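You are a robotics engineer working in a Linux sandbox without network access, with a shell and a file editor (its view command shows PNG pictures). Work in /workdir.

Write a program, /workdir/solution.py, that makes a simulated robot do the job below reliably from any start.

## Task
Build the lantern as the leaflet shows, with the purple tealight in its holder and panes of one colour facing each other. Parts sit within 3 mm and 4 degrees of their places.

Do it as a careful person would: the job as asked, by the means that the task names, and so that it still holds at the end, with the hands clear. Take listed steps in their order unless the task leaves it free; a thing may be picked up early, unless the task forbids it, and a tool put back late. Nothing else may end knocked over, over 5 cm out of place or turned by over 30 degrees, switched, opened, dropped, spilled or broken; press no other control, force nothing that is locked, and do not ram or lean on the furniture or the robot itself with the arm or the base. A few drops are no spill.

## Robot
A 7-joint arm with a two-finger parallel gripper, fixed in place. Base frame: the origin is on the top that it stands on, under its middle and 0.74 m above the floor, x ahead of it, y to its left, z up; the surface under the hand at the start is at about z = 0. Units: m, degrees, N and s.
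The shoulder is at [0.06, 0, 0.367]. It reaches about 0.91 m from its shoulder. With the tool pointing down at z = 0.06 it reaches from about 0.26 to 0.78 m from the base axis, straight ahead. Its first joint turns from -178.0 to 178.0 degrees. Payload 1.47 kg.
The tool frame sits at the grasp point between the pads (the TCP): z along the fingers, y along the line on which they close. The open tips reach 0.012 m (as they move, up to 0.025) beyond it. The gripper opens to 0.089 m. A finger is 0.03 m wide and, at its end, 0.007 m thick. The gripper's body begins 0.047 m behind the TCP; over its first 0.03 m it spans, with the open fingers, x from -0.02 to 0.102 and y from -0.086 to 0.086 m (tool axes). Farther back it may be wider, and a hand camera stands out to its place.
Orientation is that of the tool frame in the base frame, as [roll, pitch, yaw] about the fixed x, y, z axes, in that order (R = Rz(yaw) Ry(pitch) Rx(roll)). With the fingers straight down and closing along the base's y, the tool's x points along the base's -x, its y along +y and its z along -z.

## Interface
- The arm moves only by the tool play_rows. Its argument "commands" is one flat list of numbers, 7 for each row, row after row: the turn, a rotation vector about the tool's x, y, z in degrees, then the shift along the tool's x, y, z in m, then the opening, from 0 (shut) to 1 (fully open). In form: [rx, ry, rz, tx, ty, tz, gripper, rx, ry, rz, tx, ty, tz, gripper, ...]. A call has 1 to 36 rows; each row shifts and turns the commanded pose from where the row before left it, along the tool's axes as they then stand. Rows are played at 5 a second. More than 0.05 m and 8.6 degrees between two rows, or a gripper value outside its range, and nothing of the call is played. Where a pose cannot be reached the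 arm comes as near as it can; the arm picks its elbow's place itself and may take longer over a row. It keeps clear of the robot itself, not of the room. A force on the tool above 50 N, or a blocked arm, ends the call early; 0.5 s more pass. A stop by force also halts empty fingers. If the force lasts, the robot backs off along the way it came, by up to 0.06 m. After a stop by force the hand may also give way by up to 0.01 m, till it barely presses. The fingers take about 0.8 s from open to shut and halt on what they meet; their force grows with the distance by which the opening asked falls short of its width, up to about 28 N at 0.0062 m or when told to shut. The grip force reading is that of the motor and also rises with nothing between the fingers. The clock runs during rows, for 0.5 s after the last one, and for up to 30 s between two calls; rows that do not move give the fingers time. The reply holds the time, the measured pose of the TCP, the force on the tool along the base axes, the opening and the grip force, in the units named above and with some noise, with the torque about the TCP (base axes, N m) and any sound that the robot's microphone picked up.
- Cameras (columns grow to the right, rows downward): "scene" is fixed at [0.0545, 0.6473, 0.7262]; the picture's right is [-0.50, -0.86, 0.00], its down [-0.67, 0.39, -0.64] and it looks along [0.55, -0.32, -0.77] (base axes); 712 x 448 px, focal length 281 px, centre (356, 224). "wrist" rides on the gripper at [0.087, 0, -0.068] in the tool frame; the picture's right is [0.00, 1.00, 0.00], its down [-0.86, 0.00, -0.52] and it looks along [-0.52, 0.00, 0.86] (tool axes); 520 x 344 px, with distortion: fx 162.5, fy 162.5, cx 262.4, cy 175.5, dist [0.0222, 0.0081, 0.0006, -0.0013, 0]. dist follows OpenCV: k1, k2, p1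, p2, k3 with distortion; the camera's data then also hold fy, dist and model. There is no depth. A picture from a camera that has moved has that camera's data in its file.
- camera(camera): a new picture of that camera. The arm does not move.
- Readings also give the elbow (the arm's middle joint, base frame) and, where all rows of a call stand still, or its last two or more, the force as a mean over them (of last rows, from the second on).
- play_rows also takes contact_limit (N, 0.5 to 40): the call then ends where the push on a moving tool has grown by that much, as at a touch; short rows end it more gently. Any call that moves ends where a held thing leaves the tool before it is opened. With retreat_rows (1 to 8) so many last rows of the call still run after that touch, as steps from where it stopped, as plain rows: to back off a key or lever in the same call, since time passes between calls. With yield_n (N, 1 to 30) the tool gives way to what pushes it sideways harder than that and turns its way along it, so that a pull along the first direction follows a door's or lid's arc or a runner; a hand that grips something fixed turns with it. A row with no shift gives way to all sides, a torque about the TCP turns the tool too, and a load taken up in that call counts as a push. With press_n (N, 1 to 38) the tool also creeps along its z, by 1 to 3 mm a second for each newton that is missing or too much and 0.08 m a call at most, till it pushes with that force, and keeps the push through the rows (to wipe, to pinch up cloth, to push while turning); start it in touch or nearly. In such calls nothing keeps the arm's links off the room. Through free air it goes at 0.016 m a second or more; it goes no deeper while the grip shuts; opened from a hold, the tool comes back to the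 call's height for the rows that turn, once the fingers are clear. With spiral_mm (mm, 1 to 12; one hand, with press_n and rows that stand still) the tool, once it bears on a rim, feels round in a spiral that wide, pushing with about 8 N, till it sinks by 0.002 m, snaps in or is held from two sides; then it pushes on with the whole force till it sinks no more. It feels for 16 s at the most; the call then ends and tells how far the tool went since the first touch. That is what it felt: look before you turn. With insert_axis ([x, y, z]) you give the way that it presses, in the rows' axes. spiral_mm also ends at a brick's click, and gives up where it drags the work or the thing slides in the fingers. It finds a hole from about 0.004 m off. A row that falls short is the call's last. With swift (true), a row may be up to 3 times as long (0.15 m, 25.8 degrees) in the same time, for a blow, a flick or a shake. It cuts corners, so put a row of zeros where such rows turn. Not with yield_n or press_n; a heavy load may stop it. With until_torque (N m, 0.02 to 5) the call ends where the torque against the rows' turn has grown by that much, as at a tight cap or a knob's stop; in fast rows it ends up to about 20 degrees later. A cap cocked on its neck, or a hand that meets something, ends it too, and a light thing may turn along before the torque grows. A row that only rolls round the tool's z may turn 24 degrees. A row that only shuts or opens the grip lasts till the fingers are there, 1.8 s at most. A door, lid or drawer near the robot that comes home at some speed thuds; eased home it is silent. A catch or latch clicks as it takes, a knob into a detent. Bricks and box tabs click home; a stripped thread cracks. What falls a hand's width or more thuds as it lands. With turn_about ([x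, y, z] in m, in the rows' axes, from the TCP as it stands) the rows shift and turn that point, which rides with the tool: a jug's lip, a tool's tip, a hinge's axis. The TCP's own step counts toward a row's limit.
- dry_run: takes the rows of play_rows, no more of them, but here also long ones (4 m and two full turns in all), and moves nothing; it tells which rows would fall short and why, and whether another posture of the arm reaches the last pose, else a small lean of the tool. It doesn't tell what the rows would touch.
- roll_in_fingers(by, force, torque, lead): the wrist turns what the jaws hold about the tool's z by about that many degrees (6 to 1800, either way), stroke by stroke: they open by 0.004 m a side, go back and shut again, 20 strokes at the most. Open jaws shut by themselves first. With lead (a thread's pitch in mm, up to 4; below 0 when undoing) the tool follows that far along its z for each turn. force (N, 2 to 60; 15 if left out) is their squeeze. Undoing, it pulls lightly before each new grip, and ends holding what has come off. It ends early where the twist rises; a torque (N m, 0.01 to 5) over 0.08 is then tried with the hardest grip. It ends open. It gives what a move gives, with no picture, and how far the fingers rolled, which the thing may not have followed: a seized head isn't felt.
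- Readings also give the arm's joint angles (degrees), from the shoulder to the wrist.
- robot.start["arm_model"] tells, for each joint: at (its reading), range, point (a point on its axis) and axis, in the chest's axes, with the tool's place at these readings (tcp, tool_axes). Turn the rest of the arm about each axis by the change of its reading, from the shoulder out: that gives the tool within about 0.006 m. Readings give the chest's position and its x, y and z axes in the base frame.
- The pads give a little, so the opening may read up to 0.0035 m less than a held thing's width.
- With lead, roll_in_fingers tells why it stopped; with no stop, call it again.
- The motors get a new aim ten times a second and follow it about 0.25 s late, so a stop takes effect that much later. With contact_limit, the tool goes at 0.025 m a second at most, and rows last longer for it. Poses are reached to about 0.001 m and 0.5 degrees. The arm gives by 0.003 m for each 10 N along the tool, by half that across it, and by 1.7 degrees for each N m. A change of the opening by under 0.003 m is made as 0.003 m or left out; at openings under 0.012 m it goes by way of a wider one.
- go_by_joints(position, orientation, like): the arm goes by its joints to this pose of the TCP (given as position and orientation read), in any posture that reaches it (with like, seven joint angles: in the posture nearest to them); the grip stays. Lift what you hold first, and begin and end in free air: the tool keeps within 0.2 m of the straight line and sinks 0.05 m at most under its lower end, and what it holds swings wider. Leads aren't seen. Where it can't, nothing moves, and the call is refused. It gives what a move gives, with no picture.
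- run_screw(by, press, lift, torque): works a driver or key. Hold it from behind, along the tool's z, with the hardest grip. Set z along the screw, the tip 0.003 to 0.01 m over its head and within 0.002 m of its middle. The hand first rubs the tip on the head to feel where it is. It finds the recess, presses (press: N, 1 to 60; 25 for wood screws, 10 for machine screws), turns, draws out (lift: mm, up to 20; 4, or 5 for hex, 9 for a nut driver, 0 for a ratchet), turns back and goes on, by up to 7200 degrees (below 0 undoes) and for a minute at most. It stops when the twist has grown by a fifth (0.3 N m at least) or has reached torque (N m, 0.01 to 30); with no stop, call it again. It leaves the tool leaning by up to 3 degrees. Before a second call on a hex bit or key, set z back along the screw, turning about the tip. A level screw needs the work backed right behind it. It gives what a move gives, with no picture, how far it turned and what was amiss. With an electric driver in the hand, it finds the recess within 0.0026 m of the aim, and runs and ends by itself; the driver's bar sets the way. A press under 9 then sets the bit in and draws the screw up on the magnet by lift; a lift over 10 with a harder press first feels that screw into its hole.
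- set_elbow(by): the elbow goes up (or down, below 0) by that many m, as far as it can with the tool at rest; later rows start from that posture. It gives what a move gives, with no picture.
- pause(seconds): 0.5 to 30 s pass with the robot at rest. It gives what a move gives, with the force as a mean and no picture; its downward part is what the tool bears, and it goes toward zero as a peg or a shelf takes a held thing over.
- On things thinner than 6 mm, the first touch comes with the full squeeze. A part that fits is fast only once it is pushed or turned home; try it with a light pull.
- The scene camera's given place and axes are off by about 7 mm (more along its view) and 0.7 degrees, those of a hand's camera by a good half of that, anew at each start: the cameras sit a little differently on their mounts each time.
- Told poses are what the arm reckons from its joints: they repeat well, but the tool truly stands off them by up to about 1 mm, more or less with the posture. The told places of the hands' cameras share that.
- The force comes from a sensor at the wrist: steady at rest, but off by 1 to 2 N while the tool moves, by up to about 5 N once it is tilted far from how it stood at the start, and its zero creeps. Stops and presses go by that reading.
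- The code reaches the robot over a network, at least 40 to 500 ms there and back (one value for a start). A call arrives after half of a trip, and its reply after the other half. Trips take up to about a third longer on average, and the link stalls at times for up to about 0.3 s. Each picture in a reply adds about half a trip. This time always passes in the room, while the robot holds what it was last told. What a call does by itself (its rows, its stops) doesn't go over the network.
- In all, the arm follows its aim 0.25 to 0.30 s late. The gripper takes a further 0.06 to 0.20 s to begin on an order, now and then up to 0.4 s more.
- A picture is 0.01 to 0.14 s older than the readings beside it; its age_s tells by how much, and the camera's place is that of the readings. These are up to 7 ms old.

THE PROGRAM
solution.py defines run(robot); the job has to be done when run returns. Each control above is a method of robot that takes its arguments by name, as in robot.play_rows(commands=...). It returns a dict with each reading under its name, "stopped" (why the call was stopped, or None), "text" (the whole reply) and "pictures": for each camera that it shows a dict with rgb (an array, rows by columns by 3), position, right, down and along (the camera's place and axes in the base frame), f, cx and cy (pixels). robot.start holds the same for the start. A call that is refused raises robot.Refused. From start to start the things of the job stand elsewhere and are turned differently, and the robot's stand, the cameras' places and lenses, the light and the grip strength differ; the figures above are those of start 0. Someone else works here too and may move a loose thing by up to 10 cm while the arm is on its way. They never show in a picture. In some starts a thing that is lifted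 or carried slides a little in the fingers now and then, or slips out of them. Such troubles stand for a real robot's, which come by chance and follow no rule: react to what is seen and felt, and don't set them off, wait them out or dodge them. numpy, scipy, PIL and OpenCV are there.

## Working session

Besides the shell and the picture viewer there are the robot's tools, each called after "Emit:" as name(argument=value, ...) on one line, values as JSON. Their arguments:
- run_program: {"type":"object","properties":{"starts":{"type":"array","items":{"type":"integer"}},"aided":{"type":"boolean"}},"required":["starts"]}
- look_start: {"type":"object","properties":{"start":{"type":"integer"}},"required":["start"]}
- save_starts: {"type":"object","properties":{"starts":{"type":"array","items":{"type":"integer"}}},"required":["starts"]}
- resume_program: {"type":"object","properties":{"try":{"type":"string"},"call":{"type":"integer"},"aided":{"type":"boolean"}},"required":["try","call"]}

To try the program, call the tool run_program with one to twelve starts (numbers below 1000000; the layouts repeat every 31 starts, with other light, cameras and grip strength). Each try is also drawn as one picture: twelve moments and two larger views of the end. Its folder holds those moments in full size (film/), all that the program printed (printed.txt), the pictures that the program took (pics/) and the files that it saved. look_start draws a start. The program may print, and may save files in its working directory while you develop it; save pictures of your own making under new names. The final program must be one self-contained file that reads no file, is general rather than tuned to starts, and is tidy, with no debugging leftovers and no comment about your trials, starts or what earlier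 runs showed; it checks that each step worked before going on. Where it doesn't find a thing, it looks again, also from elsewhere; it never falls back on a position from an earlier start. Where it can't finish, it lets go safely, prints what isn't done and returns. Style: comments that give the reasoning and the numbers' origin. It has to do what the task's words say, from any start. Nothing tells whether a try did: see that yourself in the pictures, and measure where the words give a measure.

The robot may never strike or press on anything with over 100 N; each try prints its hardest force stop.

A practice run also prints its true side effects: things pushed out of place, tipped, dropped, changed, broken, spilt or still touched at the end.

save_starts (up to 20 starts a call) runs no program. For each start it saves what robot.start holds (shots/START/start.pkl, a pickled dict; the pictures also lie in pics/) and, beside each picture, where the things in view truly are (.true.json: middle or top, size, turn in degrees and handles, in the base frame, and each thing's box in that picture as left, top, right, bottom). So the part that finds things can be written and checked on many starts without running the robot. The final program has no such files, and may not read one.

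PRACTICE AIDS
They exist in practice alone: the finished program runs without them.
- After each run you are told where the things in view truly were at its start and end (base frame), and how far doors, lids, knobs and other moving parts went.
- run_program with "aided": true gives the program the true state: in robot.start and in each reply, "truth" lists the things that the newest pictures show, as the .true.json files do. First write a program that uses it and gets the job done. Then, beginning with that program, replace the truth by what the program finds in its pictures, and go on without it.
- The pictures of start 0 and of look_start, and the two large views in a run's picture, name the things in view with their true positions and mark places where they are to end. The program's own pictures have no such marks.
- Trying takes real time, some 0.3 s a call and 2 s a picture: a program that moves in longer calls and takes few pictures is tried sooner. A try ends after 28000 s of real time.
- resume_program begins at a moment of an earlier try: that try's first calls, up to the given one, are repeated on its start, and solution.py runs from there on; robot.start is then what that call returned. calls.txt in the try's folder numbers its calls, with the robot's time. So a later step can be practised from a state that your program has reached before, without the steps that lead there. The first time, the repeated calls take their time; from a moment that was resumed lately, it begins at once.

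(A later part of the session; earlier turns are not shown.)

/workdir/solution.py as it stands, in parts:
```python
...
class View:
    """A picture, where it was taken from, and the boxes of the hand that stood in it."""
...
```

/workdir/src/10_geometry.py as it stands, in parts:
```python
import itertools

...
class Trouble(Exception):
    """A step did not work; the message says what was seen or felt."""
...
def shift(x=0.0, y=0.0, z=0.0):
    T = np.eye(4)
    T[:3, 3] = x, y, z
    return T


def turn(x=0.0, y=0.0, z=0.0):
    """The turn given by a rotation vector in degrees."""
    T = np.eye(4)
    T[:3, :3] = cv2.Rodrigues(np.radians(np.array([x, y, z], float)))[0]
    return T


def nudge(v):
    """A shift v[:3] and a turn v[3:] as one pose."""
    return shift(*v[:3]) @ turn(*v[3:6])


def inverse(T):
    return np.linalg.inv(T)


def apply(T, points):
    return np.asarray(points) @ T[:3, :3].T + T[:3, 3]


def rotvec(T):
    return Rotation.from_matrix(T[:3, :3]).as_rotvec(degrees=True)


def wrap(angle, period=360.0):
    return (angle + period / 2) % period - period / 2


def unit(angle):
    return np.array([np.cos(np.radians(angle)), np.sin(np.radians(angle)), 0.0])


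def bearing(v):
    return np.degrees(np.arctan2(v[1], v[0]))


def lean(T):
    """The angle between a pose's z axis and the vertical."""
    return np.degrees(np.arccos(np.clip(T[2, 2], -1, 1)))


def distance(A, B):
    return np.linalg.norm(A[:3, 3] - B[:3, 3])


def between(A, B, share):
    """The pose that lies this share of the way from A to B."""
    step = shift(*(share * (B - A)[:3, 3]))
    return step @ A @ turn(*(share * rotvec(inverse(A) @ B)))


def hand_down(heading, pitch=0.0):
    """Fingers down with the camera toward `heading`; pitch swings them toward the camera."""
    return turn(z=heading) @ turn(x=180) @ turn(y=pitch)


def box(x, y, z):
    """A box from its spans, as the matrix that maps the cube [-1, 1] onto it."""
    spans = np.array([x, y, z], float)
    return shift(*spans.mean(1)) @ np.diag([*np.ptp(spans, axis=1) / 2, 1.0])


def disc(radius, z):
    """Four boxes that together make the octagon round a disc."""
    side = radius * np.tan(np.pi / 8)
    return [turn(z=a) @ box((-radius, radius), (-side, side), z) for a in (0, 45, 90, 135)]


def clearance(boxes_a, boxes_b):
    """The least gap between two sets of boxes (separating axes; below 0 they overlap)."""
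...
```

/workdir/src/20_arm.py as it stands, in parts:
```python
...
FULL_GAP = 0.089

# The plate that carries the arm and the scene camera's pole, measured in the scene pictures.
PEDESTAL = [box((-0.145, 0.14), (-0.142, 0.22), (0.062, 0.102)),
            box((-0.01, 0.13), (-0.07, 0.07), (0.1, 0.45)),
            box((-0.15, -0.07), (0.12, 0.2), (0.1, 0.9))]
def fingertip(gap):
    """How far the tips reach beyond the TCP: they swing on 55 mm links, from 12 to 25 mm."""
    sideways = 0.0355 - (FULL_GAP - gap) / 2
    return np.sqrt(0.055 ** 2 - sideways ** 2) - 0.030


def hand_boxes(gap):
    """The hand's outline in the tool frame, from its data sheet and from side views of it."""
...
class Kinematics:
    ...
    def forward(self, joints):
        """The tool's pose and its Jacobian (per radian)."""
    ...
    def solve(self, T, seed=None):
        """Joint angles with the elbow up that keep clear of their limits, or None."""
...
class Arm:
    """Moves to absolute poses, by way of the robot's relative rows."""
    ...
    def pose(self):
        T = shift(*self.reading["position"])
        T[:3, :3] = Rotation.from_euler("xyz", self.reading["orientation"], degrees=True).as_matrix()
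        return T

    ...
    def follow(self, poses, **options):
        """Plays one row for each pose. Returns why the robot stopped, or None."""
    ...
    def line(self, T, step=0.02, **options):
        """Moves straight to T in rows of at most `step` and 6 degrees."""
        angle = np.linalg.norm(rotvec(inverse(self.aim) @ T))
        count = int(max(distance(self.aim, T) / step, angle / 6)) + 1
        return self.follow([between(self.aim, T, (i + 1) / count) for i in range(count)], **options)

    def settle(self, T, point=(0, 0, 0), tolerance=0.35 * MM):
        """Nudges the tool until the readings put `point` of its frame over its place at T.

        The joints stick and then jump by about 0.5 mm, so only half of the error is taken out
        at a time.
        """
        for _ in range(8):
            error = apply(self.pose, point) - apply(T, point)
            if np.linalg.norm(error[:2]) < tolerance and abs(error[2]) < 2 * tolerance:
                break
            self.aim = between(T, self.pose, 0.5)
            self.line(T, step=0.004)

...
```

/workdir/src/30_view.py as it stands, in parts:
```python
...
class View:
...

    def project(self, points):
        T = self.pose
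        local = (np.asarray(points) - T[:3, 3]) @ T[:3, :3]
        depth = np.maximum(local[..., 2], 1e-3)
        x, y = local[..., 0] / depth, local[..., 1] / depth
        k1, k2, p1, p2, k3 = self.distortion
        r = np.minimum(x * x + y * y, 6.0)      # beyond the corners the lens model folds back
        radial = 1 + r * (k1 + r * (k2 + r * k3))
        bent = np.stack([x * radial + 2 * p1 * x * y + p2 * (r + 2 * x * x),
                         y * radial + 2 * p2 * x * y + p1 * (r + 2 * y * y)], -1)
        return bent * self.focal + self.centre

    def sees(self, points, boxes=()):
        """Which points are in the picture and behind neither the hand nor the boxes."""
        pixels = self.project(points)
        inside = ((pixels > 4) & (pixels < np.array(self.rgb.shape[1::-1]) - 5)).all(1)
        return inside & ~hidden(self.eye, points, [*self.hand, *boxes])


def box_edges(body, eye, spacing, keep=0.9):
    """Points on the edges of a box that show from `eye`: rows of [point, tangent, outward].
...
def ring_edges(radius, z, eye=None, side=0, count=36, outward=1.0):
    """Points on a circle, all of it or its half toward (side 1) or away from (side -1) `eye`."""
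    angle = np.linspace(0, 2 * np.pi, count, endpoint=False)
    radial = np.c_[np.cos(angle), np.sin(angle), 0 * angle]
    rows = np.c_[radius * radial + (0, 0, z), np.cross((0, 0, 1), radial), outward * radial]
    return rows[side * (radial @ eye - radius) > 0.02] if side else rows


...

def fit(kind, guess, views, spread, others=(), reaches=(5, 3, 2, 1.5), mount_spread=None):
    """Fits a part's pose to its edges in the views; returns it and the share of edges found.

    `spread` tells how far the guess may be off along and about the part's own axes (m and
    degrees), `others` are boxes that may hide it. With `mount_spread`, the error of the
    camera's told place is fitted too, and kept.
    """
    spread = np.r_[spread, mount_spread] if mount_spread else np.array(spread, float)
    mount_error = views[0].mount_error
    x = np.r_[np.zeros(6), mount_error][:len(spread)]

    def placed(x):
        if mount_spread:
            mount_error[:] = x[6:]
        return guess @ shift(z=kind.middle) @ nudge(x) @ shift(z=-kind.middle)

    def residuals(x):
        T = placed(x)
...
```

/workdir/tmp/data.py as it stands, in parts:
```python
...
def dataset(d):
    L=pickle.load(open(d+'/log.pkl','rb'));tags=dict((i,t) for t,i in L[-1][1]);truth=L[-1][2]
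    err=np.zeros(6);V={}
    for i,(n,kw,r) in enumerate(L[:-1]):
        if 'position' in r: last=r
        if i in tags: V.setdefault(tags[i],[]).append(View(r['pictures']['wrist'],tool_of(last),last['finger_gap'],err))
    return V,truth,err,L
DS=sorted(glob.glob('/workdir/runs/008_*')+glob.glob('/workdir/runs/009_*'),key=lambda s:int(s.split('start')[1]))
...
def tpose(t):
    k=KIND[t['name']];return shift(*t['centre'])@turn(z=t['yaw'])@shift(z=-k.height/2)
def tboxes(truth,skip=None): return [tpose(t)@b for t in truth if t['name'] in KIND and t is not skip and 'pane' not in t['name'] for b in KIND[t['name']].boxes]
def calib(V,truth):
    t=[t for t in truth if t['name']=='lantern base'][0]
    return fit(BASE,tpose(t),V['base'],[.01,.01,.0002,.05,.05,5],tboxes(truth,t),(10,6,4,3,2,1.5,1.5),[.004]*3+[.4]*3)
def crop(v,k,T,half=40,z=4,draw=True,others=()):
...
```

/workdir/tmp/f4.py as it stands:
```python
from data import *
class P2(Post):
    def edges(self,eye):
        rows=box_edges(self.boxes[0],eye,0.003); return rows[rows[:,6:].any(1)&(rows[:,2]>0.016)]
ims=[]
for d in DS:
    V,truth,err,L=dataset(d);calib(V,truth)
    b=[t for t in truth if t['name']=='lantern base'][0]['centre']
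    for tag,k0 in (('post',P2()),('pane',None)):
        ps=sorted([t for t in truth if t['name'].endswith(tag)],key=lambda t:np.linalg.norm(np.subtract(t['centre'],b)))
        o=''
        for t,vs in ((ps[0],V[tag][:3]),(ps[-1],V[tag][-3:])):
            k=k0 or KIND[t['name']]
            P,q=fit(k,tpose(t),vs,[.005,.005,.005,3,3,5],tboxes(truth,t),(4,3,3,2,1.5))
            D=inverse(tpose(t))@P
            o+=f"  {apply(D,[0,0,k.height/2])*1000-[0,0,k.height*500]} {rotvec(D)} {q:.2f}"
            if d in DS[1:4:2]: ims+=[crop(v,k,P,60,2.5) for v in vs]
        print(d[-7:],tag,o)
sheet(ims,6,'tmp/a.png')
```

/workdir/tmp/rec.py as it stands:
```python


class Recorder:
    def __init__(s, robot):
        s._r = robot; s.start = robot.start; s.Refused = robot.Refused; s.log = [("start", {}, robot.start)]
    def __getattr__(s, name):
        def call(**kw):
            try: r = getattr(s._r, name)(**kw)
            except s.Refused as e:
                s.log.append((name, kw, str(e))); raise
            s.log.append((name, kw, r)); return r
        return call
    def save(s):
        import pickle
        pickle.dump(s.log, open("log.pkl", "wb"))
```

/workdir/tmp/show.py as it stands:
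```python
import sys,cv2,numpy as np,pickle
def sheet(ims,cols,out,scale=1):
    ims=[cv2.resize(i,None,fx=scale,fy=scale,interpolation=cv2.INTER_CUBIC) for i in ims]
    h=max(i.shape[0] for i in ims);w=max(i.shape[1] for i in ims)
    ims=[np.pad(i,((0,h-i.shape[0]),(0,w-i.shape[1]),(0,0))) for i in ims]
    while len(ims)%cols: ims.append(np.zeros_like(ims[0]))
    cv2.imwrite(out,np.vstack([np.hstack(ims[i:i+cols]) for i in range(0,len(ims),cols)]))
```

View /workdir/tmp/a.png

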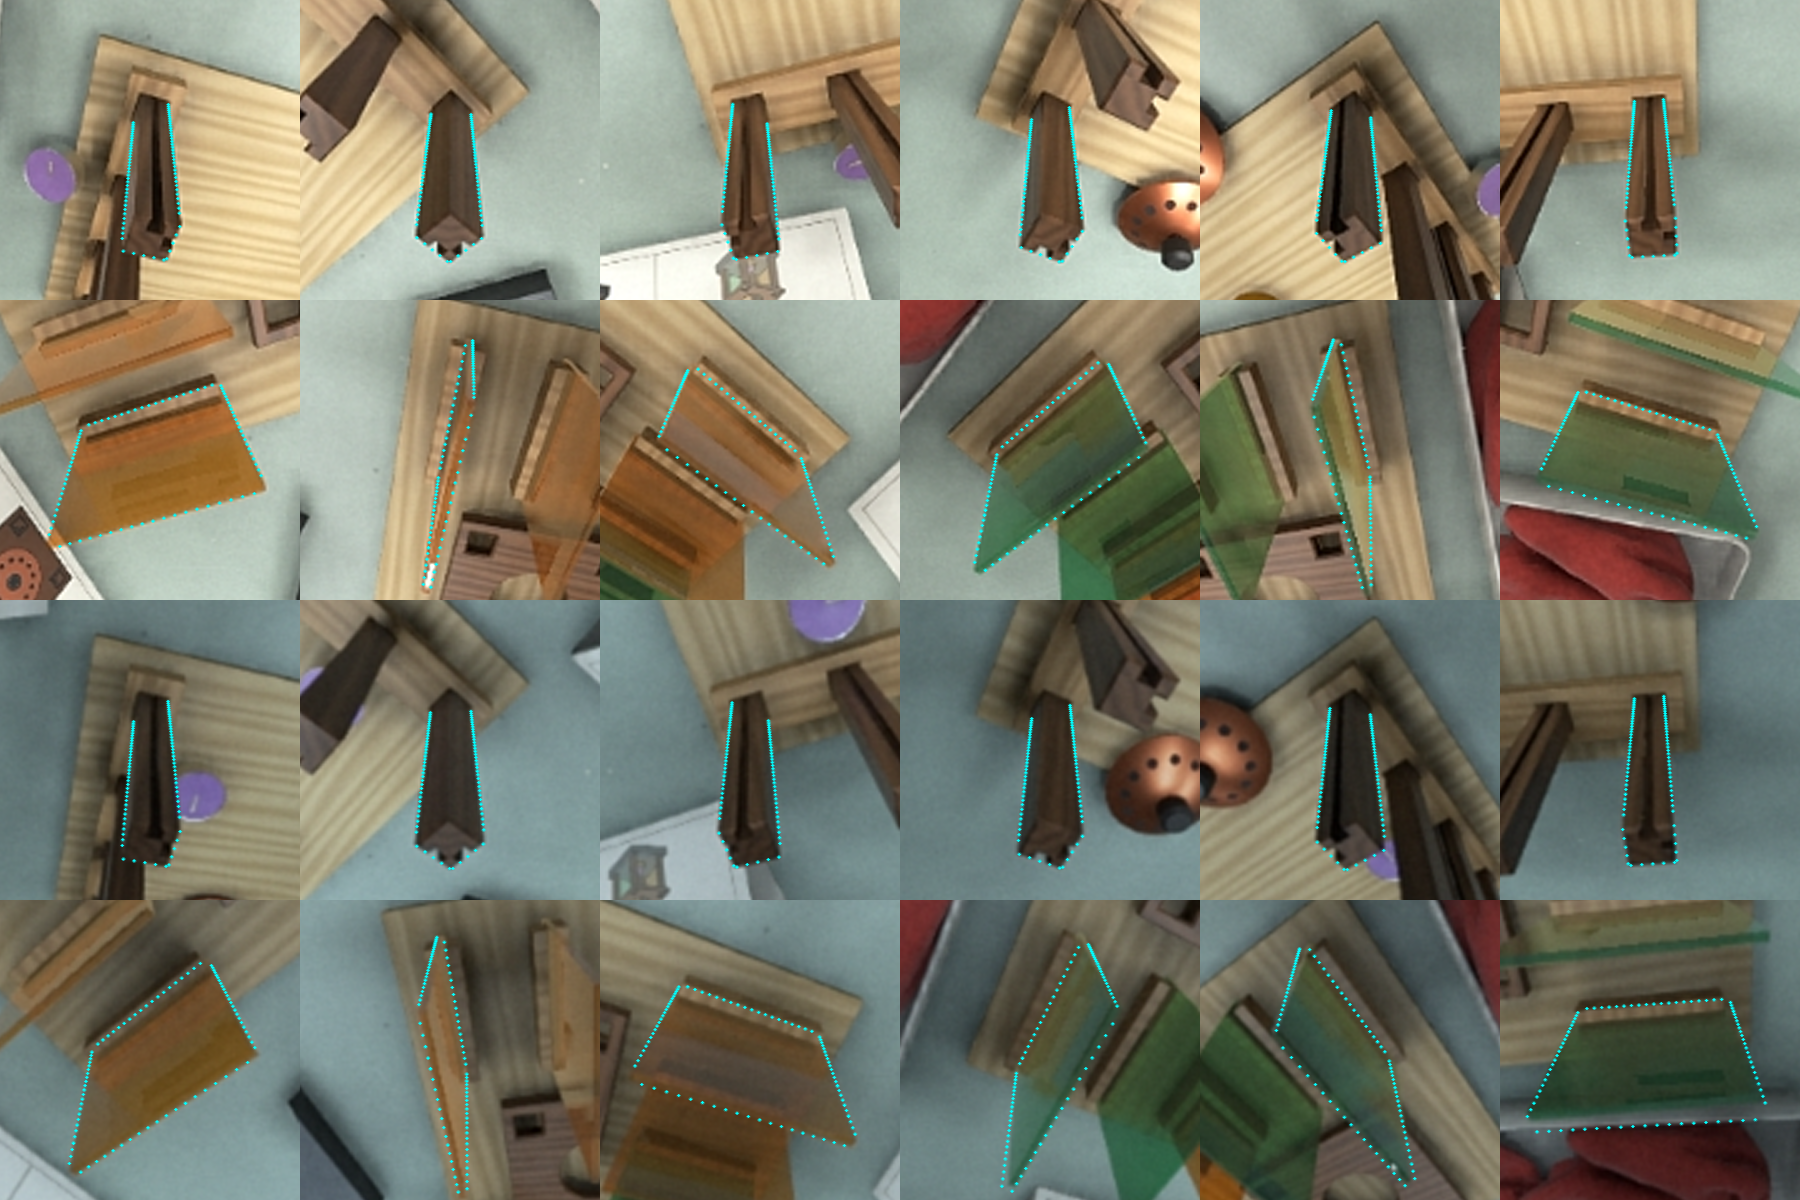

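```bash
cd /workdir && python - <<'EOF'
import re
s=open('src/20_arm.py').read()
s=s.replace('''    def settle(self''','''    def swing(self, T, joints):
        """Goes to T by the joints, which also puts the elbow up again.

        It goes in hops so short that the robot has no other way than the one that was checked.
        """
        start = self.joints
        hops = int(np.max(np.abs(joints - start) / (45, 45, 45, 45, 45, 45, 120))) + 1
        for hop in range(1, hops + 1):
            like = start + (joints - start) * hop / hops
            goal = T if hop == hops else self.kinematics.forward(like)[0]
            angles = Rotation.from_matrix(goal[:3, :3]).as_euler("xyz", degrees=True)
            self.reading = self.robot.go_by_joints(
                position=goal[:3, 3].tolist(), orientation=angles.tolist(), like=like.tolist())
            self.aim = self.pose if self.reading["stopped"] else goal
            if self.reading["stopped"]:
                return self.reading["stopped"]
        return None

    def settle(self''')
open('src/20_arm.py','w').write(s)

s=open('src/30_view.py').read()
s=s.replace('''    def project(self''','''    def moved(self, tool):
        """The same camera with the hand at another pose, to tell what it would see from there."""
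        other, step = copy.copy(self), tool @ inverse(self.tool)
        other.tool, other.told, other.hand = tool, step @ self.told, step @ self.hand
        return other

    def project(self''')
s=s.replace('''def fit(kind, guess, views, spread, others=(), reaches=(5, 3, 2, 1.5), mount_spread=None):''','''def fit(kind, guess, views, spread, others=(), reaches=(5, 3, 2, 1.5), pivot=None,
        mount_spread=None):''')
s=s.replace('''    mount_error = views[0].mount_error
''','''    pivot = guess @ shift(z=kind.middle) if pivot is None else pivot
    mount_error, on_pivot = views[0].mount_error, inverse(pivot) @ guess
''')
s=s.replace('''guess @ shift(z=kind.middle) @ nudge(x) @ shift(z=-kind.middle)''','''pivot @ nudge(x) @ on_pivot''')
s=s.replace('''along and about the part's own axes (m and
    degrees), `others` are boxes that may hide it. With''','''along and about the axes of `pivot` (m and
    degrees; the part's middle if left out), `others` are boxes that may hide it. With''')
open('src/30_view.py','w').write(s)
s=open('src/10_geometry.py').read()
s=s.replace('import itertools','import copy\nimport itertools')
open('src/10_geometry.py','w').write(s)
s=open('tmp/data.py').read()
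s=s.replace("(10,6,4,3,2,1.5,1.5),[.004]*3+[.4]*3)","(10,6,4,3,2,1.5,1.5),None,[.003,.003,.007]+[.4]*3)")
open('tmp/data.py','w').write(s)
EOF
cat > src/40_parts.py <<'EOF'
# --------------------------------------------------------------------------
# The kit. Sizes were measured in close-ups; each part's origin is the middle of its underside.
# --------------------------------------------------------------------------

DARK = np.array([-1.0, -1.0, -1.0])
CORNER = 0.046          # the posts stand this far from the lantern's middle, both ways
QUARTERS = (0, 90, 180, 270)
ALL_ROUND = range(0, 360, 15)


class Kind:
    """What is known of one sort of part.

    boxes     its outline, for keeping clear of it
    tone      a mix of red, green and blue that is higher on it than beside it
    width     what the jaws close on; `spare` is the room left on each side going in
    tips      where the fingertips go, `headings` and `pitches` how the hand may stand there
    alike     the turns about its z that leave it looking the same
    entry     how far it goes into its seat from the first touch
    """
    tone, spare, alike = None, 0.010, (0,)
    headings, pitches = ALL_ROUND, (0, 10, -10, 20, -20)

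    @property
    def middle(self):
        return self.height / 2

    def grips(self):
        """Poses of the tool in the part's frame, each with a cost."""
        for tips, heading, pitch in itertools.product(self.tips, self.headings, self.pitches):
            yield abs(pitch) / 8, tips @ hand_down(heading, pitch) @ shift(z=-fingertip(self.width))


class Base(Kind):
    name, height, tone = "base", 0.026, DARK
    boxes = [box((-0.063, 0.063), (-0.063, 0.063), (0, 0.026))]

    def edges(self, eye):
        return box_edges(self.boxes[0], eye, 0.006)


class Holder(Kind):
    name, height, width, entry = "holder", 0.014, 0.046, 0.004
    tone = np.array([0.35, 0.35, -1.0])
    boxes = disc(width / 2, (0, height))
    tips, alike = [shift(z=0.0065)], ALL_ROUND

    def edges(self, eye):
        rim = ring_edges(0.023, self.height, count=48)
        far_rim = rim[rim[:, 6:] @ eye < 0.023]
        return np.vstack([far_rim, ring_edges(0.023, 0, eye, 1, count=48),
                          ring_edges(0.0195, 0.002, eye, -1, outward=0)])


class Tealight(Kind):
    name, height, width, entry = "tealight", 0.015, 0.038, 0.012
    tone = np.array([0.3, -1.0, 0.7])
    boxes = disc(width / 2, (0, height))
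    tips, alike = [shift(z=0.007)], ALL_ROUND

    def edges(self, eye):
        return ring_edges(0.0185, self.height)


class Post(Kind):
    """Its grooves face its own -x and -y."""
    name, height, width, entry, tone = "post", 0.13, 0.016, 0.014, DARK
    boxes = [box((-0.008, 0.008), (-0.008, 0.008), (0, 0.13))]
    tips, headings, pitches = [shift(z=0.1)], QUARTERS, (0, 10, -10, 20, -20, 30, -30)

    def edges(self, eye):
        rows = box_edges(self.boxes[0], eye, 0.003)
        return rows[rows[:, 6:].any(1)]


class Pane(Kind):
    height, width, entry = 0.105, 0.003, 0.116
    boxes = [box((-0.042, 0.042), (-0.0015, 0.0015), (0, 0.105))]
    tips, headings, alike = [shift(z=0.08)], (0, 180), (0, 180)

    def __init__(self, colour, tone):
        self.name, self.tone = colour + " pane", np.array(tone)

    def edges(self, eye):
        rows = box_edges(self.boxes[0], eye, 0.004)
        return rows[rows[:, 6:].any(1)]


class Frame(Kind):
    """Wider than the jaws, so it is taken by a wall, with one finger in its round hole."""
    name, height, width, entry, tone = "top frame", 0.011, 0.038, 0.011, DARK
    boxes = [box((-0.062, 0.062), (-0.062, 0.062), (0, 0.011))]
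    tips = [turn(z=a) @ shift(y=0.043, z=0.001) for a in QUARTERS]
    headings, alike, spare = (0, 180), QUARTERS, 0.005

    def edges(self, eye):
        return np.vstack([box_edges(self.boxes[0], eye, 0.006), ring_edges(0.028, 0.011, outward=0)])


class Cap(Kind):
    name, height, width, entry = "cap", 0.045, 0.018, 0.008
    boxes = disc(0.038, (0, 0.024)) + disc(0.009, (0.024, 0.045))
    tips, alike = [shift(z=0.029)], ALL_ROUND

    def edges(self, eye):
        return np.vstack([ring_edges(0.038, 0.008), ring_edges(0.009, 0.045, count=16)])


BASE, HOLDER, TEALIGHT, POST, FRAME, CAP = Base(), Holder(), Tealight(), Post(), Frame(), Cap()
ORANGE, GREEN = Pane("orange", (0.4, 0.0, -1.0)), Pane("green", (-1.0, 0.2, 0.0))


class Part:
    """One piece of the kit, where it was last seen."""

    def __init__(self, kind, pose):
        self.kind, self.pose = kind, pose

    @property
    def boxes(self):
        return list(self.pose @ np.array(self.kind.boxes))

    @property
    def middle(self):
        return apply(self.pose, (0, 0, self.kind.middle))


def face_grooves(pose, views, others):
    """Turns a post's pose by quarters so that its -x and -y are the faces with the dark stripe."""
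    along = np.linspace(0.03, 0.115, 12)
    stripes = np.zeros((4, 2))
    for view, (face, angle) in itertools.product(views, enumerate(QUARTERS)):
        T = pose @ turn(z=angle)
        eye = apply(inverse(T), view.eye)
        square_on = eye[0] / np.hypot(*eye[:2])
        middle, left, right = (apply(T, [(0.008, y, z) for z in along]) for y in (0, -0.005, 0.005))
        seen = view.sees(middle, others)
        if square_on > 0.4 and seen.any():
            middle, left, right = (view.colours(p[seen]).sum(1) for p in (middle, left, right))
            darker = np.median(1 - middle / np.minimum(left, right).clip(1))
            stripes[face] += np.array([darker, 1]) * seen.sum() * square_on ** 2
    # One of two opposite faces has a groove; it reads 30 to 60 % darker, a plain face 0 %.
    grooved = (stripes[:, 0] - 0.12 * stripes[:, 1]) / (stripes[:, 1] + 2)
    score = [grooved[(k + 2) % 4] + grooved[(k + 3) % 4] - grooved[k] - grooved[(k + 1) % 4]
             for k in range(4)]
    return pose @ turn(z=90 * np.argmax(score)), np.abs(grooved[:2] - grooved[2:]).min()


EOF
python - <<'EOF'
s=open('/workdir/src/30_view.py').read()
s=s.replace('''    def sees(self''','''    def colours(self, points):
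        pixels = self.project(points)
        return np.stack([ndimage.map_coordinates(self.rgb[..., c], [pixels[..., 1], pixels[..., 0]],
                                                 order=1) for c in range(3)], -1)

    def sees(self''')
open('/workdir/src/30_view.py','w').write(s)
EOF
cat > tmp/f5.py <<'EOF'
from data import *
for d in DS:
    V,truth,err,L=dataset(d);calib(V,truth)
    b=[t for t in truth if t['name']=='lantern base'][0]['centre']
    ps=sorted([t for t in truth if t['name'].endswith('post')],key=lambda t:np.linalg.norm(np.subtract(t['centre'],b)))
    o=''
    for t,vs in ((ps[0],V['post'][:3]),(ps[1],V['post'][:3]),(ps[2],V['post'][-3:]),(ps[-1],V['post'][-3:])):
        P,q=fit(POST,tpose(t),vs,[.005,.005,.005,3,3,5],tboxes(truth,t),(4,3,3,2,1.5))
        for u in (vs,vs[:2]):
            Q,c=face_grooves(P,u,tboxes(truth,t));o+=f" {rotvec(inverse(tpose(t))@Q)[2]:.0f} ({c:.2f})"
        o+=' |'
    print(d[-7:],o)
EOF
python tmp/f5.py; python tmp/f4.py | grep pane
```

```text
_start0  180 (0.54) 180 (0.14) | -180 (0.08) -180 (0.07) | -179 (0.61) -179 (0.10) | 179 (0.50) 179 (0.12) |
_start2  180 (0.39) 180 (0.13) | -90 (0.01) -90 (0.01) | -180 (0.50) -180 (0.13) | 179 (0.48) 179 (0.18) |
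_start4  180 (0.50) 180 (0.12) | -179 (0.02) -89 (0.01) | 178 (0.32) 178 (0.13) | 180 (0.50) 180 (0.14) |
_start5  180 (0.50) 180 (0.12) | -178 (0.06) -178 (0.06) | 180 (0.53) 180 (0.16) | 180 (0.49) 180 (0.16) |
_start9  180 (0.55) 180 (0.14) | -179 (0.07) -179 (0.07) | 178 (0.21) 178 (0.16) | 178 (0.46) 178 (0.13) |
start10  180 (0.48) 180 (0.12) | -179 (0.09) -179 (0.09) | -179 (0.18) -179 (0.16) | -180 (0.16) -180 (0.17) |
start12  180 (0.50) 180 (0.13) | -180 (0.04) -180 (0.03) | -180 (0.50) -180 (0.08) | 179 (0.46) 179 (0.11) |
start15  -179 (0.36) -179 (0.13) | -178 (0.11) -178 (0.11) | 178 (0.20) 178 (0.13) | -179 (0.30) -179 (0.10) |
_start0 pane   [-0.46  0.61 -1.27] [-1.08 -0.18  0.87] 0.58  [ 0.   -0.04 -0.66] [-2.12 -0.13  0.55] 0.69
_start2 pane   [ 0.29 -0.15 -1.32] [-2.09 -0.04 -0.46] 0.67  [ 0.13 -0.23 -1.54] [-1.6  -0.27 -0.22] 0.67
_start4 pane   [ 0.29  0.12 -1.48] [-2.    0.01 -0.07] 0.67  [ 1.07  0.38 -1.7 ] [-1.19 -0.53 -0.07] 0.62
_start5 pane   [ 0.5   1.02 -0.49] [-0.08 -0.15 -0.36] 0.59  [0.16 1.28 2.53] [ 0.23 -1.47  0.09] 0.50
_start9 pane   [-0.    3.19 -1.  ] [ 1.82 -0.18  0.77] 0.59  [-0.29 -0.51 -0.09] [-1.43 -0.03  0.03] 0.65
start10 pane   [-0.55 -1.12 -1.29] [-3.43  0.08  0.72] 0.58  [-0.11  2.39 -3.01] [ 2.45 -0.32 -1.38] 0.58
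start12 pane   [-0.31 -1.59 -1.26] [-3.59  0.08 -0.39] 0.66  [ 0.02  0.8  -2.02] [ 0.27  0.06 -0.88] 0.59
start15 pane   [ 0.58  0.31 -1.36] [-1.67 -0.09  0.69] 0.51  [0.82 1.76 1.17] [-0.53 -0.5  -1.55] 0.51
```

```bash
cd /workdir && cat > src/60_cell.py <<'EOF'
# --------------------------------------------------------------------------
# Moving and looking among the things on the table
# --------------------------------------------------------------------------

TABLE = box((-2, 2), (-2, 2), (-0.1, 0))
CLUTTER = box((-2, 2), (-2, 2), (-0.1, 0.07))       # low things that are not looked for
FINGERS = [0, 1, 3, 4]                              # the fingers' ends among the hand's boxes


class Cell:
    """The robot, and what it knows of the things round it."""

    def __init__(self, robot):
        self.robot, self.arm = robot, Arm(robot)
        self.kinematics = self.arm.kinematics
        self.mount_error = np.zeros(6)
        self.view = View(robot.start["pictures"]["wrist"], self.arm.pose, FULL_GAP, self.mount_error)
        self.fixtures = list(PEDESTAL)
        self.loose, self.built = [], []     # the first of the built parts is the base
        self.held = self.grip = None        # the part in the fingers; the tool's pose in its frame

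    def obstacles(self, but=None):
        parts = [p for p in self.loose + self.built if p is not but]
        return np.array([TABLE, *self.fixtures, *(b for p in parts for b in p.boxes)])

    def screens(self, but=None):
        """The boxes that hide what is behind them; panes are seen through."""
        parts = [p for p in self.loose + self.built if p is not but and not isinstance(p.kind, Pane)]
        return [*self.fixtures, *(b for p in parts for b in p.boxes)]

    def picture(self):
        picture = self.robot.camera(camera="wrist")["pictures"]["wrist"]
        self.view = View(picture, self.arm.pose, self.arm.gap, self.mount_error)
        return self.view

    def outline(self):
        """The boxes that ride with the tool."""
        hand = hand_boxes(self.arm.gap)
        return np.concatenate([hand, inverse(self.grip) @ self.held.kind.boxes]) if self.held else hand

    def climbs(self, T, height):
        """Ways from T up to a height: straight, or toward the easy middle of the arm's reach."""
        rise = shift(z=max(0.0, height - T[2, 3]))
        outward = (T[:3, 3] - self.kinematics.shoulder) * (1, 1, 0)
        radius = np.linalg.norm(outward)
        ease = shift(*outward * (np.clip(radius, 0.32, 0.58) / radius - 1))
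        return [T, rise @ T], [T, ease @ rise @ T], [T, ease @ T, ease @ rise @ T]

    def find_way(self, goal):
        """The lowest clear way to the goal: up in lines, across by the joints, down in lines."""
        outline, obstacles = self.outline(), self.obstacles()

        def climb(T, height):
            # A tight end is allowed, as long as the way does not make it tighter.
            margin = min(0.012, clearance(T @ outline, obstacles) - 0.002)
            for way in self.climbs(T, height):
                poses = [P for A, B in zip(way, way[1:]) for P in steps(A, B, 0.012)]
                if (all(self.kinematics.solve(P) is not None for P in poses[::-5])
                        and all(clearance(P @ outline, obstacles) > margin for P in poses)):
                    return way
            return None

        for height in np.arange(0.12, 0.41, 0.035):
            up = climb(self.arm.aim, height)
            down = up and climb(goal, height)
            if not down:
                continue
            first, last = self.kinematics.solve(up[-1]), self.kinematics.solve(down[-1])
            across = (self.kinematics.forward(joints)[0] @ outline for joints in
                      np.linspace(first, last, int(np.abs(last - first).max() / 1.5) + 2))
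            if all(clearance(boxes, [*obstacles, CLUTTER]) > 0.02 for boxes in across):
                return up[1:], last, down[::-1]
        return None

    def travel(self, goal):
        """Goes to the goal; returns False, with nothing moved, if there is no clear way."""
        way = self.find_way(goal)
        if way is None:
            return False
        up, joints, down = way
        self.move(*up)
        self.check(self.arm.swing(down[0], joints))
        self.move(*down[1:])
        return True

    def move(self, *poses):
        for T in poses:
            if not np.allclose(T, self.arm.aim):
                self.check(self.arm.line(T))

    def check(self, stopped):
        if stopped:
            raise Trouble(f"the arm stopped on its way: {stopped}")

    def look_at(self, part, side):
        """Takes a picture of a part from about `side` degrees round from straight beyond it.

        Near 45 degrees from above, a round part's outline tells the most about its lean.
        """
        azimuth = self.kinematics.azimuth(part.middle)
        camera = (inverse(self.view.tool) @ self.view.told)[:3, 3]
        obstacles, screens, options = [*self.obstacles(), CLUTTER], self.screens(part), []
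        for far, slant, aside, twist, outward in itertools.product(
                (0.17, 0.21, 0.26, 0.32), (45, 30), (0, 25, -25), (0, 45, -45), (0, 25)):
            toward = unit(azimuth + side + aside)
            eye = part.middle + far * (np.sin(np.radians(slant)) * toward
                                       + (0, 0, np.cos(np.radians(slant))))
            T = turn(*-outward * unit(azimuth + 90)) @ hand_down(azimuth + side + aside + twist)
            T[:3, 3] = eye - T[:3, :3] @ camera
            if clearance(T @ hand_boxes(self.arm.gap), obstacles) > 0.022:
                points = apply(part.pose, part.kind.edges(apply(inverse(part.pose), eye))[::3, :3])
                unseen = 1 - self.view.moved(T).sees(points, screens).mean()
                cost = 12 * far - slant / 20 + abs(aside) / 30 + abs(twist) / 90 + outward / 30
                options.append((cost + 6 * unseen, T))
        for _, T in sorted(options, key=lambda option: option[0]):
            if self.kinematics.solve(T) is not None and self.travel(T):
                return self.picture()
        return None

    def look_round(self, part, sides):
        self.arm.grip(FULL_GAP) if self.arm.opening < 1 else None
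        if wrap(bearing(self.arm.aim[:3, 0]) - self.kinematics.azimuth(self.arm.aim[:3, 3])) > 0:
            sides = sides[::-1]         # begin on the side that the camera is on
        views = [view for view in (self.look_at(part, side) for side in sides) if view]
        if not views:
            raise Trouble(f"there is no room to look at the {part.kind.name}")
        return views

    def strain(self, T, gap, obstacles):
        """How awkward it is to work at a pose; infinite where the hand or the arm can't."""
        hand = T @ hand_boxes(gap)
        fingers = clearance(hand[FINGERS], obstacles)
        body = clearance(np.delete(hand, FINGERS, 0), obstacles)
        if fingers < 0.0005 or body < 0.005:
            return np.inf
        joints = self.kinematics.solve(T)
        if joints is None or self.kinematics.solve(shift(z=0.04) @ T, joints) is None:
            return np.inf
        return (max(0.0, 0.01 - fingers) * 200 + (0.03 - body) * 100 + (joints[6] / 130) ** 2
                + max(0.0, 70 - joints[3]) / 10 + max(0.0, joints[3] - 174) / 4)


EOF
cat > src/70_job.py <<'EOF'
# --------------------------------------------------------------------------
# The job
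# --------------------------------------------------------------------------

def seats():
    """The leaflet's steps: each part, and the places in the base's frame that are open to it."""
    corners = [turn(z=a) @ shift(CORNER, CORNER, 0.012) for a in QUARTERS]
    sides = [turn(z=a) @ shift(0, CORNER, 0.026) for a in QUARTERS]
    return [(HOLDER, [shift(z=0.022)]), (TEALIGHT, [shift(z=0.024)]), (POST, corners),
            (ORANGE, sides[::2]), (GREEN, sides[1::2]), (FRAME, [shift(z=0.131)]),
            (CAP, [shift(z=0.134)])]


class Job(Cell):

    @property
    def base(self):
        return self.built[0]

    def calibrate(self):
        views = self.look_round(self.base, (-135, -45, 45, 135))
        self.base.pose, share = fit(BASE, self.base.pose, views, [0.01, 0.01, 0.0002, 0.05, 0.05, 5],
                                    self.screens(self.base), (10, 6, 4, 3, 2, 1.5, 1.5),
                                    mount_spread=[0.003, 0.003, 0.007, 0.4, 0.4, 0.4])
        note("calibrated", self.mount_error[:3] * 1000, self.mount_error[3:], share)

    def inspect(self, part):
        sides = (-120, 0, 120) if part.kind in (HOLDER, TEALIGHT, CAP) else (-60, 60)
        views, screens = self.look_round(part, sides), self.screens(part)
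        guesses = [part.pose]
        if part.kind in (HOLDER, TEALIGHT, CAP):
            guesses += [part.pose @ shift(z=part.kind.middle) @ turn(*18 * unit(a)) @ shift(z=-part.kind.middle) for a in range(0, 360, 60)]
        spread = [0.005] * 3 + ([20, 20, 1] if len(guesses) > 1 else [3, 3, 5])
        part.pose, share = max((fit(part.kind, g, views, spread, screens, (5, 4, 3, 2, 1.5)) for g in guesses), key=lambda f: f[1])
        sure = 1
        if part.kind is POST:
            part.pose, sure = face_grooves(part.pose, views, screens)
        note("inspected", part.kind.name, part.middle * 1000, lean(part.pose), share, sure, len(views))
        return views

    def best_seat(self, kind, grip, places):
        obstacles = self.obstacles()
        raised = shift(z=0.007 * (kind is TEALIGHT))
        options = [(self.strain(raised @ self.base.pose @ place @ turn(z=a) @ grip, kind.width + 0.008, obstacles), i, a)
                   for i, place in enumerate(places) for a in kind.alike]
        return min(options)

    def best_grip(self, part, places):
        kind, obstacles = part.kind, self.obstacles(part)
        options = []
        for cost, grip in kind.grips():
            T = part.pose @ grip
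            cost += abs(T[2, 1]) * 6
            options.append((cost + self.strain(T, kind.width + 2 * kind.spare, obstacles), grip))
        options.sort(key=lambda option: option[0])
        best, tried = (np.inf, None), 0
        for cost, grip in options:
            if cost >= best[0] or tried == 8:
                break
            total = cost + self.best_seat(kind, grip, places)[0]
            tried += total < np.inf
            if total < best[0]:
                best = total, grip
        if best[1] is None:
            raise Trouble(f"there is no way to grip the {kind.name}")
        note("grip cost", best[0], "lean", 180 - lean(best[1]))
        return best[1]

    def pick(self, part, places):
        kind, arm = part.kind, self.arm
        views = self.inspect(part)
        grip = self.best_grip(part, places)
        back = shift(z=-(kind.height - (grip @ shift(z=fingertip(kind.width)))[2, 3] + 0.025))
        arm.grip(kind.width + 2 * kind.spare)
        if not self.travel(part.pose @ grip @ back):
            raise Trouble(f"there is no clear way to the {kind.name}")
        view = self.picture()
        P, share = fit(kind, part.pose, [view], [0.002] * 3 + [2] * 3, self.screens(part))
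        note("above", (inverse(part.pose) @ P @ shift(z=kind.height))[:3, 3] * 1000 - (0, 0, kind.height * 1000), share)
        T = part.pose @ grip
        stopped = arm.line(T, step=0.003, contact_limit=6)
        if stopped:
            raise Trouble(f"the fingers met something at the {kind.name}: {stopped}")
        arm.settle(T)
        error = inverse(T) @ arm.pose
        self.picture()
        arm.grip(0)
        note("gripped", arm.gap * 1000, error[:3, 3] * 1000, rotvec(error), arm.reading["force"], arm.reading["gripper_force"])
        self.loose.remove(part)
        self.held, self.grip = part, grip @ shift(x=error[0, 3], z=error[2, 3]) @ turn(y=rotvec(error)[1])
        self.check(arm.line(shift(z=0.022 if kind is FRAME else 0.035) @ arm.aim, step=0.004))
        self.in_hand(self.picture())

    def in_hand(self, view):
        kind = self.held.kind
        guess = view.tool @ inverse(self.grip)
        P, share = fit(kind, guess, [view], [0.003, 0.001, 0.003, 0.5, 3, 0.5], self.screens(), pivot=view.tool @ shift(z=0.015))
        d = inverse(view.tool) @ P @ inverse(guess) @ view.tool
        note("in hand: bottom off", (inverse(view.tool) @ P)[:3, 3] * 1000 - inverse(self.grip)[:3, 3] * 1000, rotvec(d), share)

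    def refit_base(self, views):
        P, share = fit(BASE, self.base.pose, views, [0.01, 0.01, 0.0001, 0.02, 0.02, 5], self.screens(self.base) + (list(views[0].tool @ inverse(self.grip) @ self.held.kind.boxes) if self.held else []))
        step = P @ inverse(self.base.pose)
        note("base moved", (P - self.base.pose)[:3, 3] * 1000, rotvec(step)[2], share)
        for part in self.built:
            part.pose = step @ part.pose

    def place(self, places):
        part, kind, arm = self.held, self.held.kind, self.arm
        cost, index, angle = self.best_seat(kind, self.grip, places)
        place = places[index] @ turn(z=angle)
        if not self.travel(shift(z=kind.entry + 0.025) @ self.base.pose @ place @ self.grip):
            raise Trouble(f"there is no clear way to the {kind.name}'s place")
        view = self.picture()
        self.in_hand(view)
        self.refit_base([view])
        seat = self.base.pose @ place
        if isinstance(kind, Pane) or kind is FRAME:
            tops = np.array([apply(inverse(seat) @ p.pose, (0, 0, 0.13)) for p in self.built if p.kind is POST])
            note("tops", *(tops * 1000))
        if kind is TEALIGHT or kind is CAP:
            seat[:2, 3] = self.built[-1].pose[:2, 3]
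        T = seat @ self.grip
        self.move(shift(z=kind.entry + 0.005) @ T)
        arm.settle(shift(z=kind.entry + 0.005) @ T, inverse(self.grip)[:3, 3])
        self.picture()
        note("entry error", (arm.pose @ inverse(self.grip) - seat)[:3, 3] * 1000)
        stopped = arm.line(shift(z=-0.012) @ T, step=0.001, contact_limit=5)
        note("inserted", stopped, "height", (arm.pose @ inverse(self.grip))[2, 3] * 1000, "off", (arm.pose @ inverse(self.grip) - seat)[:3, 3] * 1000, arm.reading["force"])
        self.picture()
        arm.grip(kind.width + 0.01)
        part.pose, self.held = seat, None
        self.built.append(part)
        self.move(shift(z=0.05) @ arm.aim)
        places.pop(index)
        self.verify(part)

    def verify(self, part):
        views = self.look_round(self.base if part.kind in (HOLDER, TEALIGHT) else part, (-50, 50))
        self.refit_base(views)
        for p in self.built[1:]:
            if p is part or p.kind is POST:
                p.pose, share = fit(p.kind, p.pose, views, [0.002] * 3 + [2] * 3, self.screens(p), (4, 3, 2, 1.5))
                L = inverse(self.base.pose) @ p.pose
                note("  is", p.kind.name, L[:3, 3] * 1000, "top", apply(L, (0, 0, p.kind.height)) * 1000, wrap(bearing(L[:3, 0]), 90), share)

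    def build(self):
        self.survey()
        self.calibrate()
        for kind, places in seats():
            while places:
                parts = [p for p in self.loose if p.kind is kind]
                part = min(parts, key=lambda p: np.linalg.norm(p.middle - self.base.middle))
                self.pick(part, places)
                self.place(places)
        self.move(shift(z=0.05) @ self.arm.aim)
EOF
python - <<'EOF'
s=open('/workdir/src/10_geometry.py').read()
s=s.replace('''def hand_down''','''def steps(A, B, step):
    """Poses from A to B, at most `step` and 6 degrees apart; the last one is B."""
    angle = np.linalg.norm(rotvec(inverse(A) @ B))
    count = int(max(distance(A, B) / step, angle / 6)) + 1
    return [between(A, B, (i + 1) / count) for i in range(count)]


def hand_down''')
open('/workdir/src/10_geometry.py','w').write(s)
s=open('/workdir/src/20_arm.py').read()
a=s.index('        """Moves straight to T in rows');b=s.index('    def swing')
s=s[:a]+'''        return self.follow(steps(self.aim, T, step), **options)

'''+s[b:]
open('/workdir/src/20_arm.py','w').write(s)
EOF
cat > tmp/aid.py <<'EOF'

NOTES=[]
def note(*a):
    f=lambda v: ('%.2f'%v if isinstance(v,float) else '['+' '.join('%.1f'%x for x in np.ravel(v))+']' if isinstance(v,(np.ndarray,list)) else str(v))
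    NOTES.append('%d '%(len(REC.log)-1)+' '.join(f(v) for v in a))
KINDS={'lantern base':BASE,'candle holder':HOLDER,'purple tealight':TEALIGHT,'corner post':POST,'top frame':FRAME,'chimney cap':CAP,'orange pane':ORANGE,'green pane':GREEN}
def survey(self):
    K=self.kinematics;truth={}
    self.move(shift(z=0.36-self.arm.aim[2,3])@self.arm.aim)
    for az in ((-60,0,60) if self.arm.pose[1,3]<0 else (60,0,-60)):
        T=shift(*(K.shoulder*[1,1,0]+0.45*unit(az)+[0,0,0.36]))@hand_down(az,20)
        self.arm.swing(T,K.solve(T));self.picture()
        for t in REC.log[-1][2]['truth']+REC.start['truth']:
            if 'size' in t: truth[(t['name'],tuple(np.round(t['centre'],2)))]=t
    for t in truth.values():
        P=shift(*t['centre'])@turn(z=t['yaw'])
        if t['name']=='lantern leaflet':
            self.fixtures.append(P@shift(0,-0.0965,-0.133)@turn(x=-28)@box((-.21,.21),(-.005,.03),(0,.30)))
        elif t['name'] in KINDS:
            k=KINDS[t['name']];p=Part(k,P@shift(z=-k.height/2))
            (self.built if k is BASE else self.loose).append(p)
            if k is POST: self.fixtures+=[p.pose@box((-.016,.016),(-.016,.016),(-.01,.014))]
            if isinstance(k,Pane): self.fixtures+=[p.pose@box((-.047,.047),(-.009,.009),(-.01,.018))]
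Job.survey=survey
def run(robot):
    global REC
    import traceback
    REC=Recorder(robot)
    try: Job(REC).build()
    except Exception as e:
        note(traceback.format_exc()[-700:] if not isinstance(e,Trouble) else e);print(NOTES[-1])
    finally:
        REC.save();open('notes.txt','w').write('\n'.join(NOTES)+'\n')
EOF
cat src/*.py tmp/rec.py tmp/aid.py > solution.py
```

```text
(no output)
```

Emit:
run_program(starts=[15], aided=true)

```text
start 15: the program ran to its end; ended at 783 s after 502 calls; force stops 0; side effects: none; picture: runs/011_start15/film.png
truly, at the start (base frame, m): lantern base middle [0.326, 0.289, 0.013], turned -153.0 degrees; corner post middle [0.395, 0.618, 0.076], turned 82.0 degrees; orange pane middle [0.367, 0.106, 0.062], turned -1.0 degrees; corner post middle [0.387, 0.564, 0.076], turned 172.0 degrees; green pane middle [0.366, -0.002, 0.062], turned -1.0 degrees; corner post middle [0.38, 0.511, 0.076], turned 82.0 degrees; orange pane middle [0.366, 0.052, 0.062], turned -1.0 degrees; corner post middle [0.373, 0.457, 0.076], turned 172.0 degrees; green pane middle [0.365, -0.056, 0.062], turned -1.0 degrees; candle holder middle [0.342, 0.591, 0.016], turned 159.0 degrees; purple tealight middle [0.25, 0.556, 0.017], turned -58.0 degrees; top frame middle [0.242, 0.025, 0.022], turned -91.0 degrees; chimney cap middle [0.227, 0.658, 0.032], turned -124.0 degrees; lantern leaflet middle [0.574, 0.254, 0.133], turned -92.0 degrees; post board middle [0.293, 0.55, 0.013], turned -98.0 degrees; pane board middle [0.294, 0.024, 0.014], turned -91.0 degrees
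truly, at the end (base frame, m): lantern base middle [0.326, 0.289, 0.013], turned -153.0 degrees; corner post middle [0.264, 0.31, 0.075], turned -63.0 degrees; corner post middle [0.347, 0.351, 0.075], turned -153.0 degrees; green pane middle [0.431, 0.367, 0.002], turned 161.0 degrees; corner post middle [0.305, 0.228, 0.075], turned 27.0 degrees; orange pane middle [0.306, 0.331, 0.079], turned 27.0 degrees; corner post middle [0.388, 0.269, 0.075], turned 117.0 degrees; top frame middle [0.327, 0.29, 0.137], turned -64.0 degrees; chimney cap middle [0.327, 0.289, 0.158], turned -152.0 degrees; lantern leaflet middle [0.576, 0.253, 0.133], turned -93.0 degrees; post board middle [0.292, 0.55, 0.013], turned -98.0 degrees; pane board middle [0.293, 0.026, 0.014], turned -90.0 degrees
```

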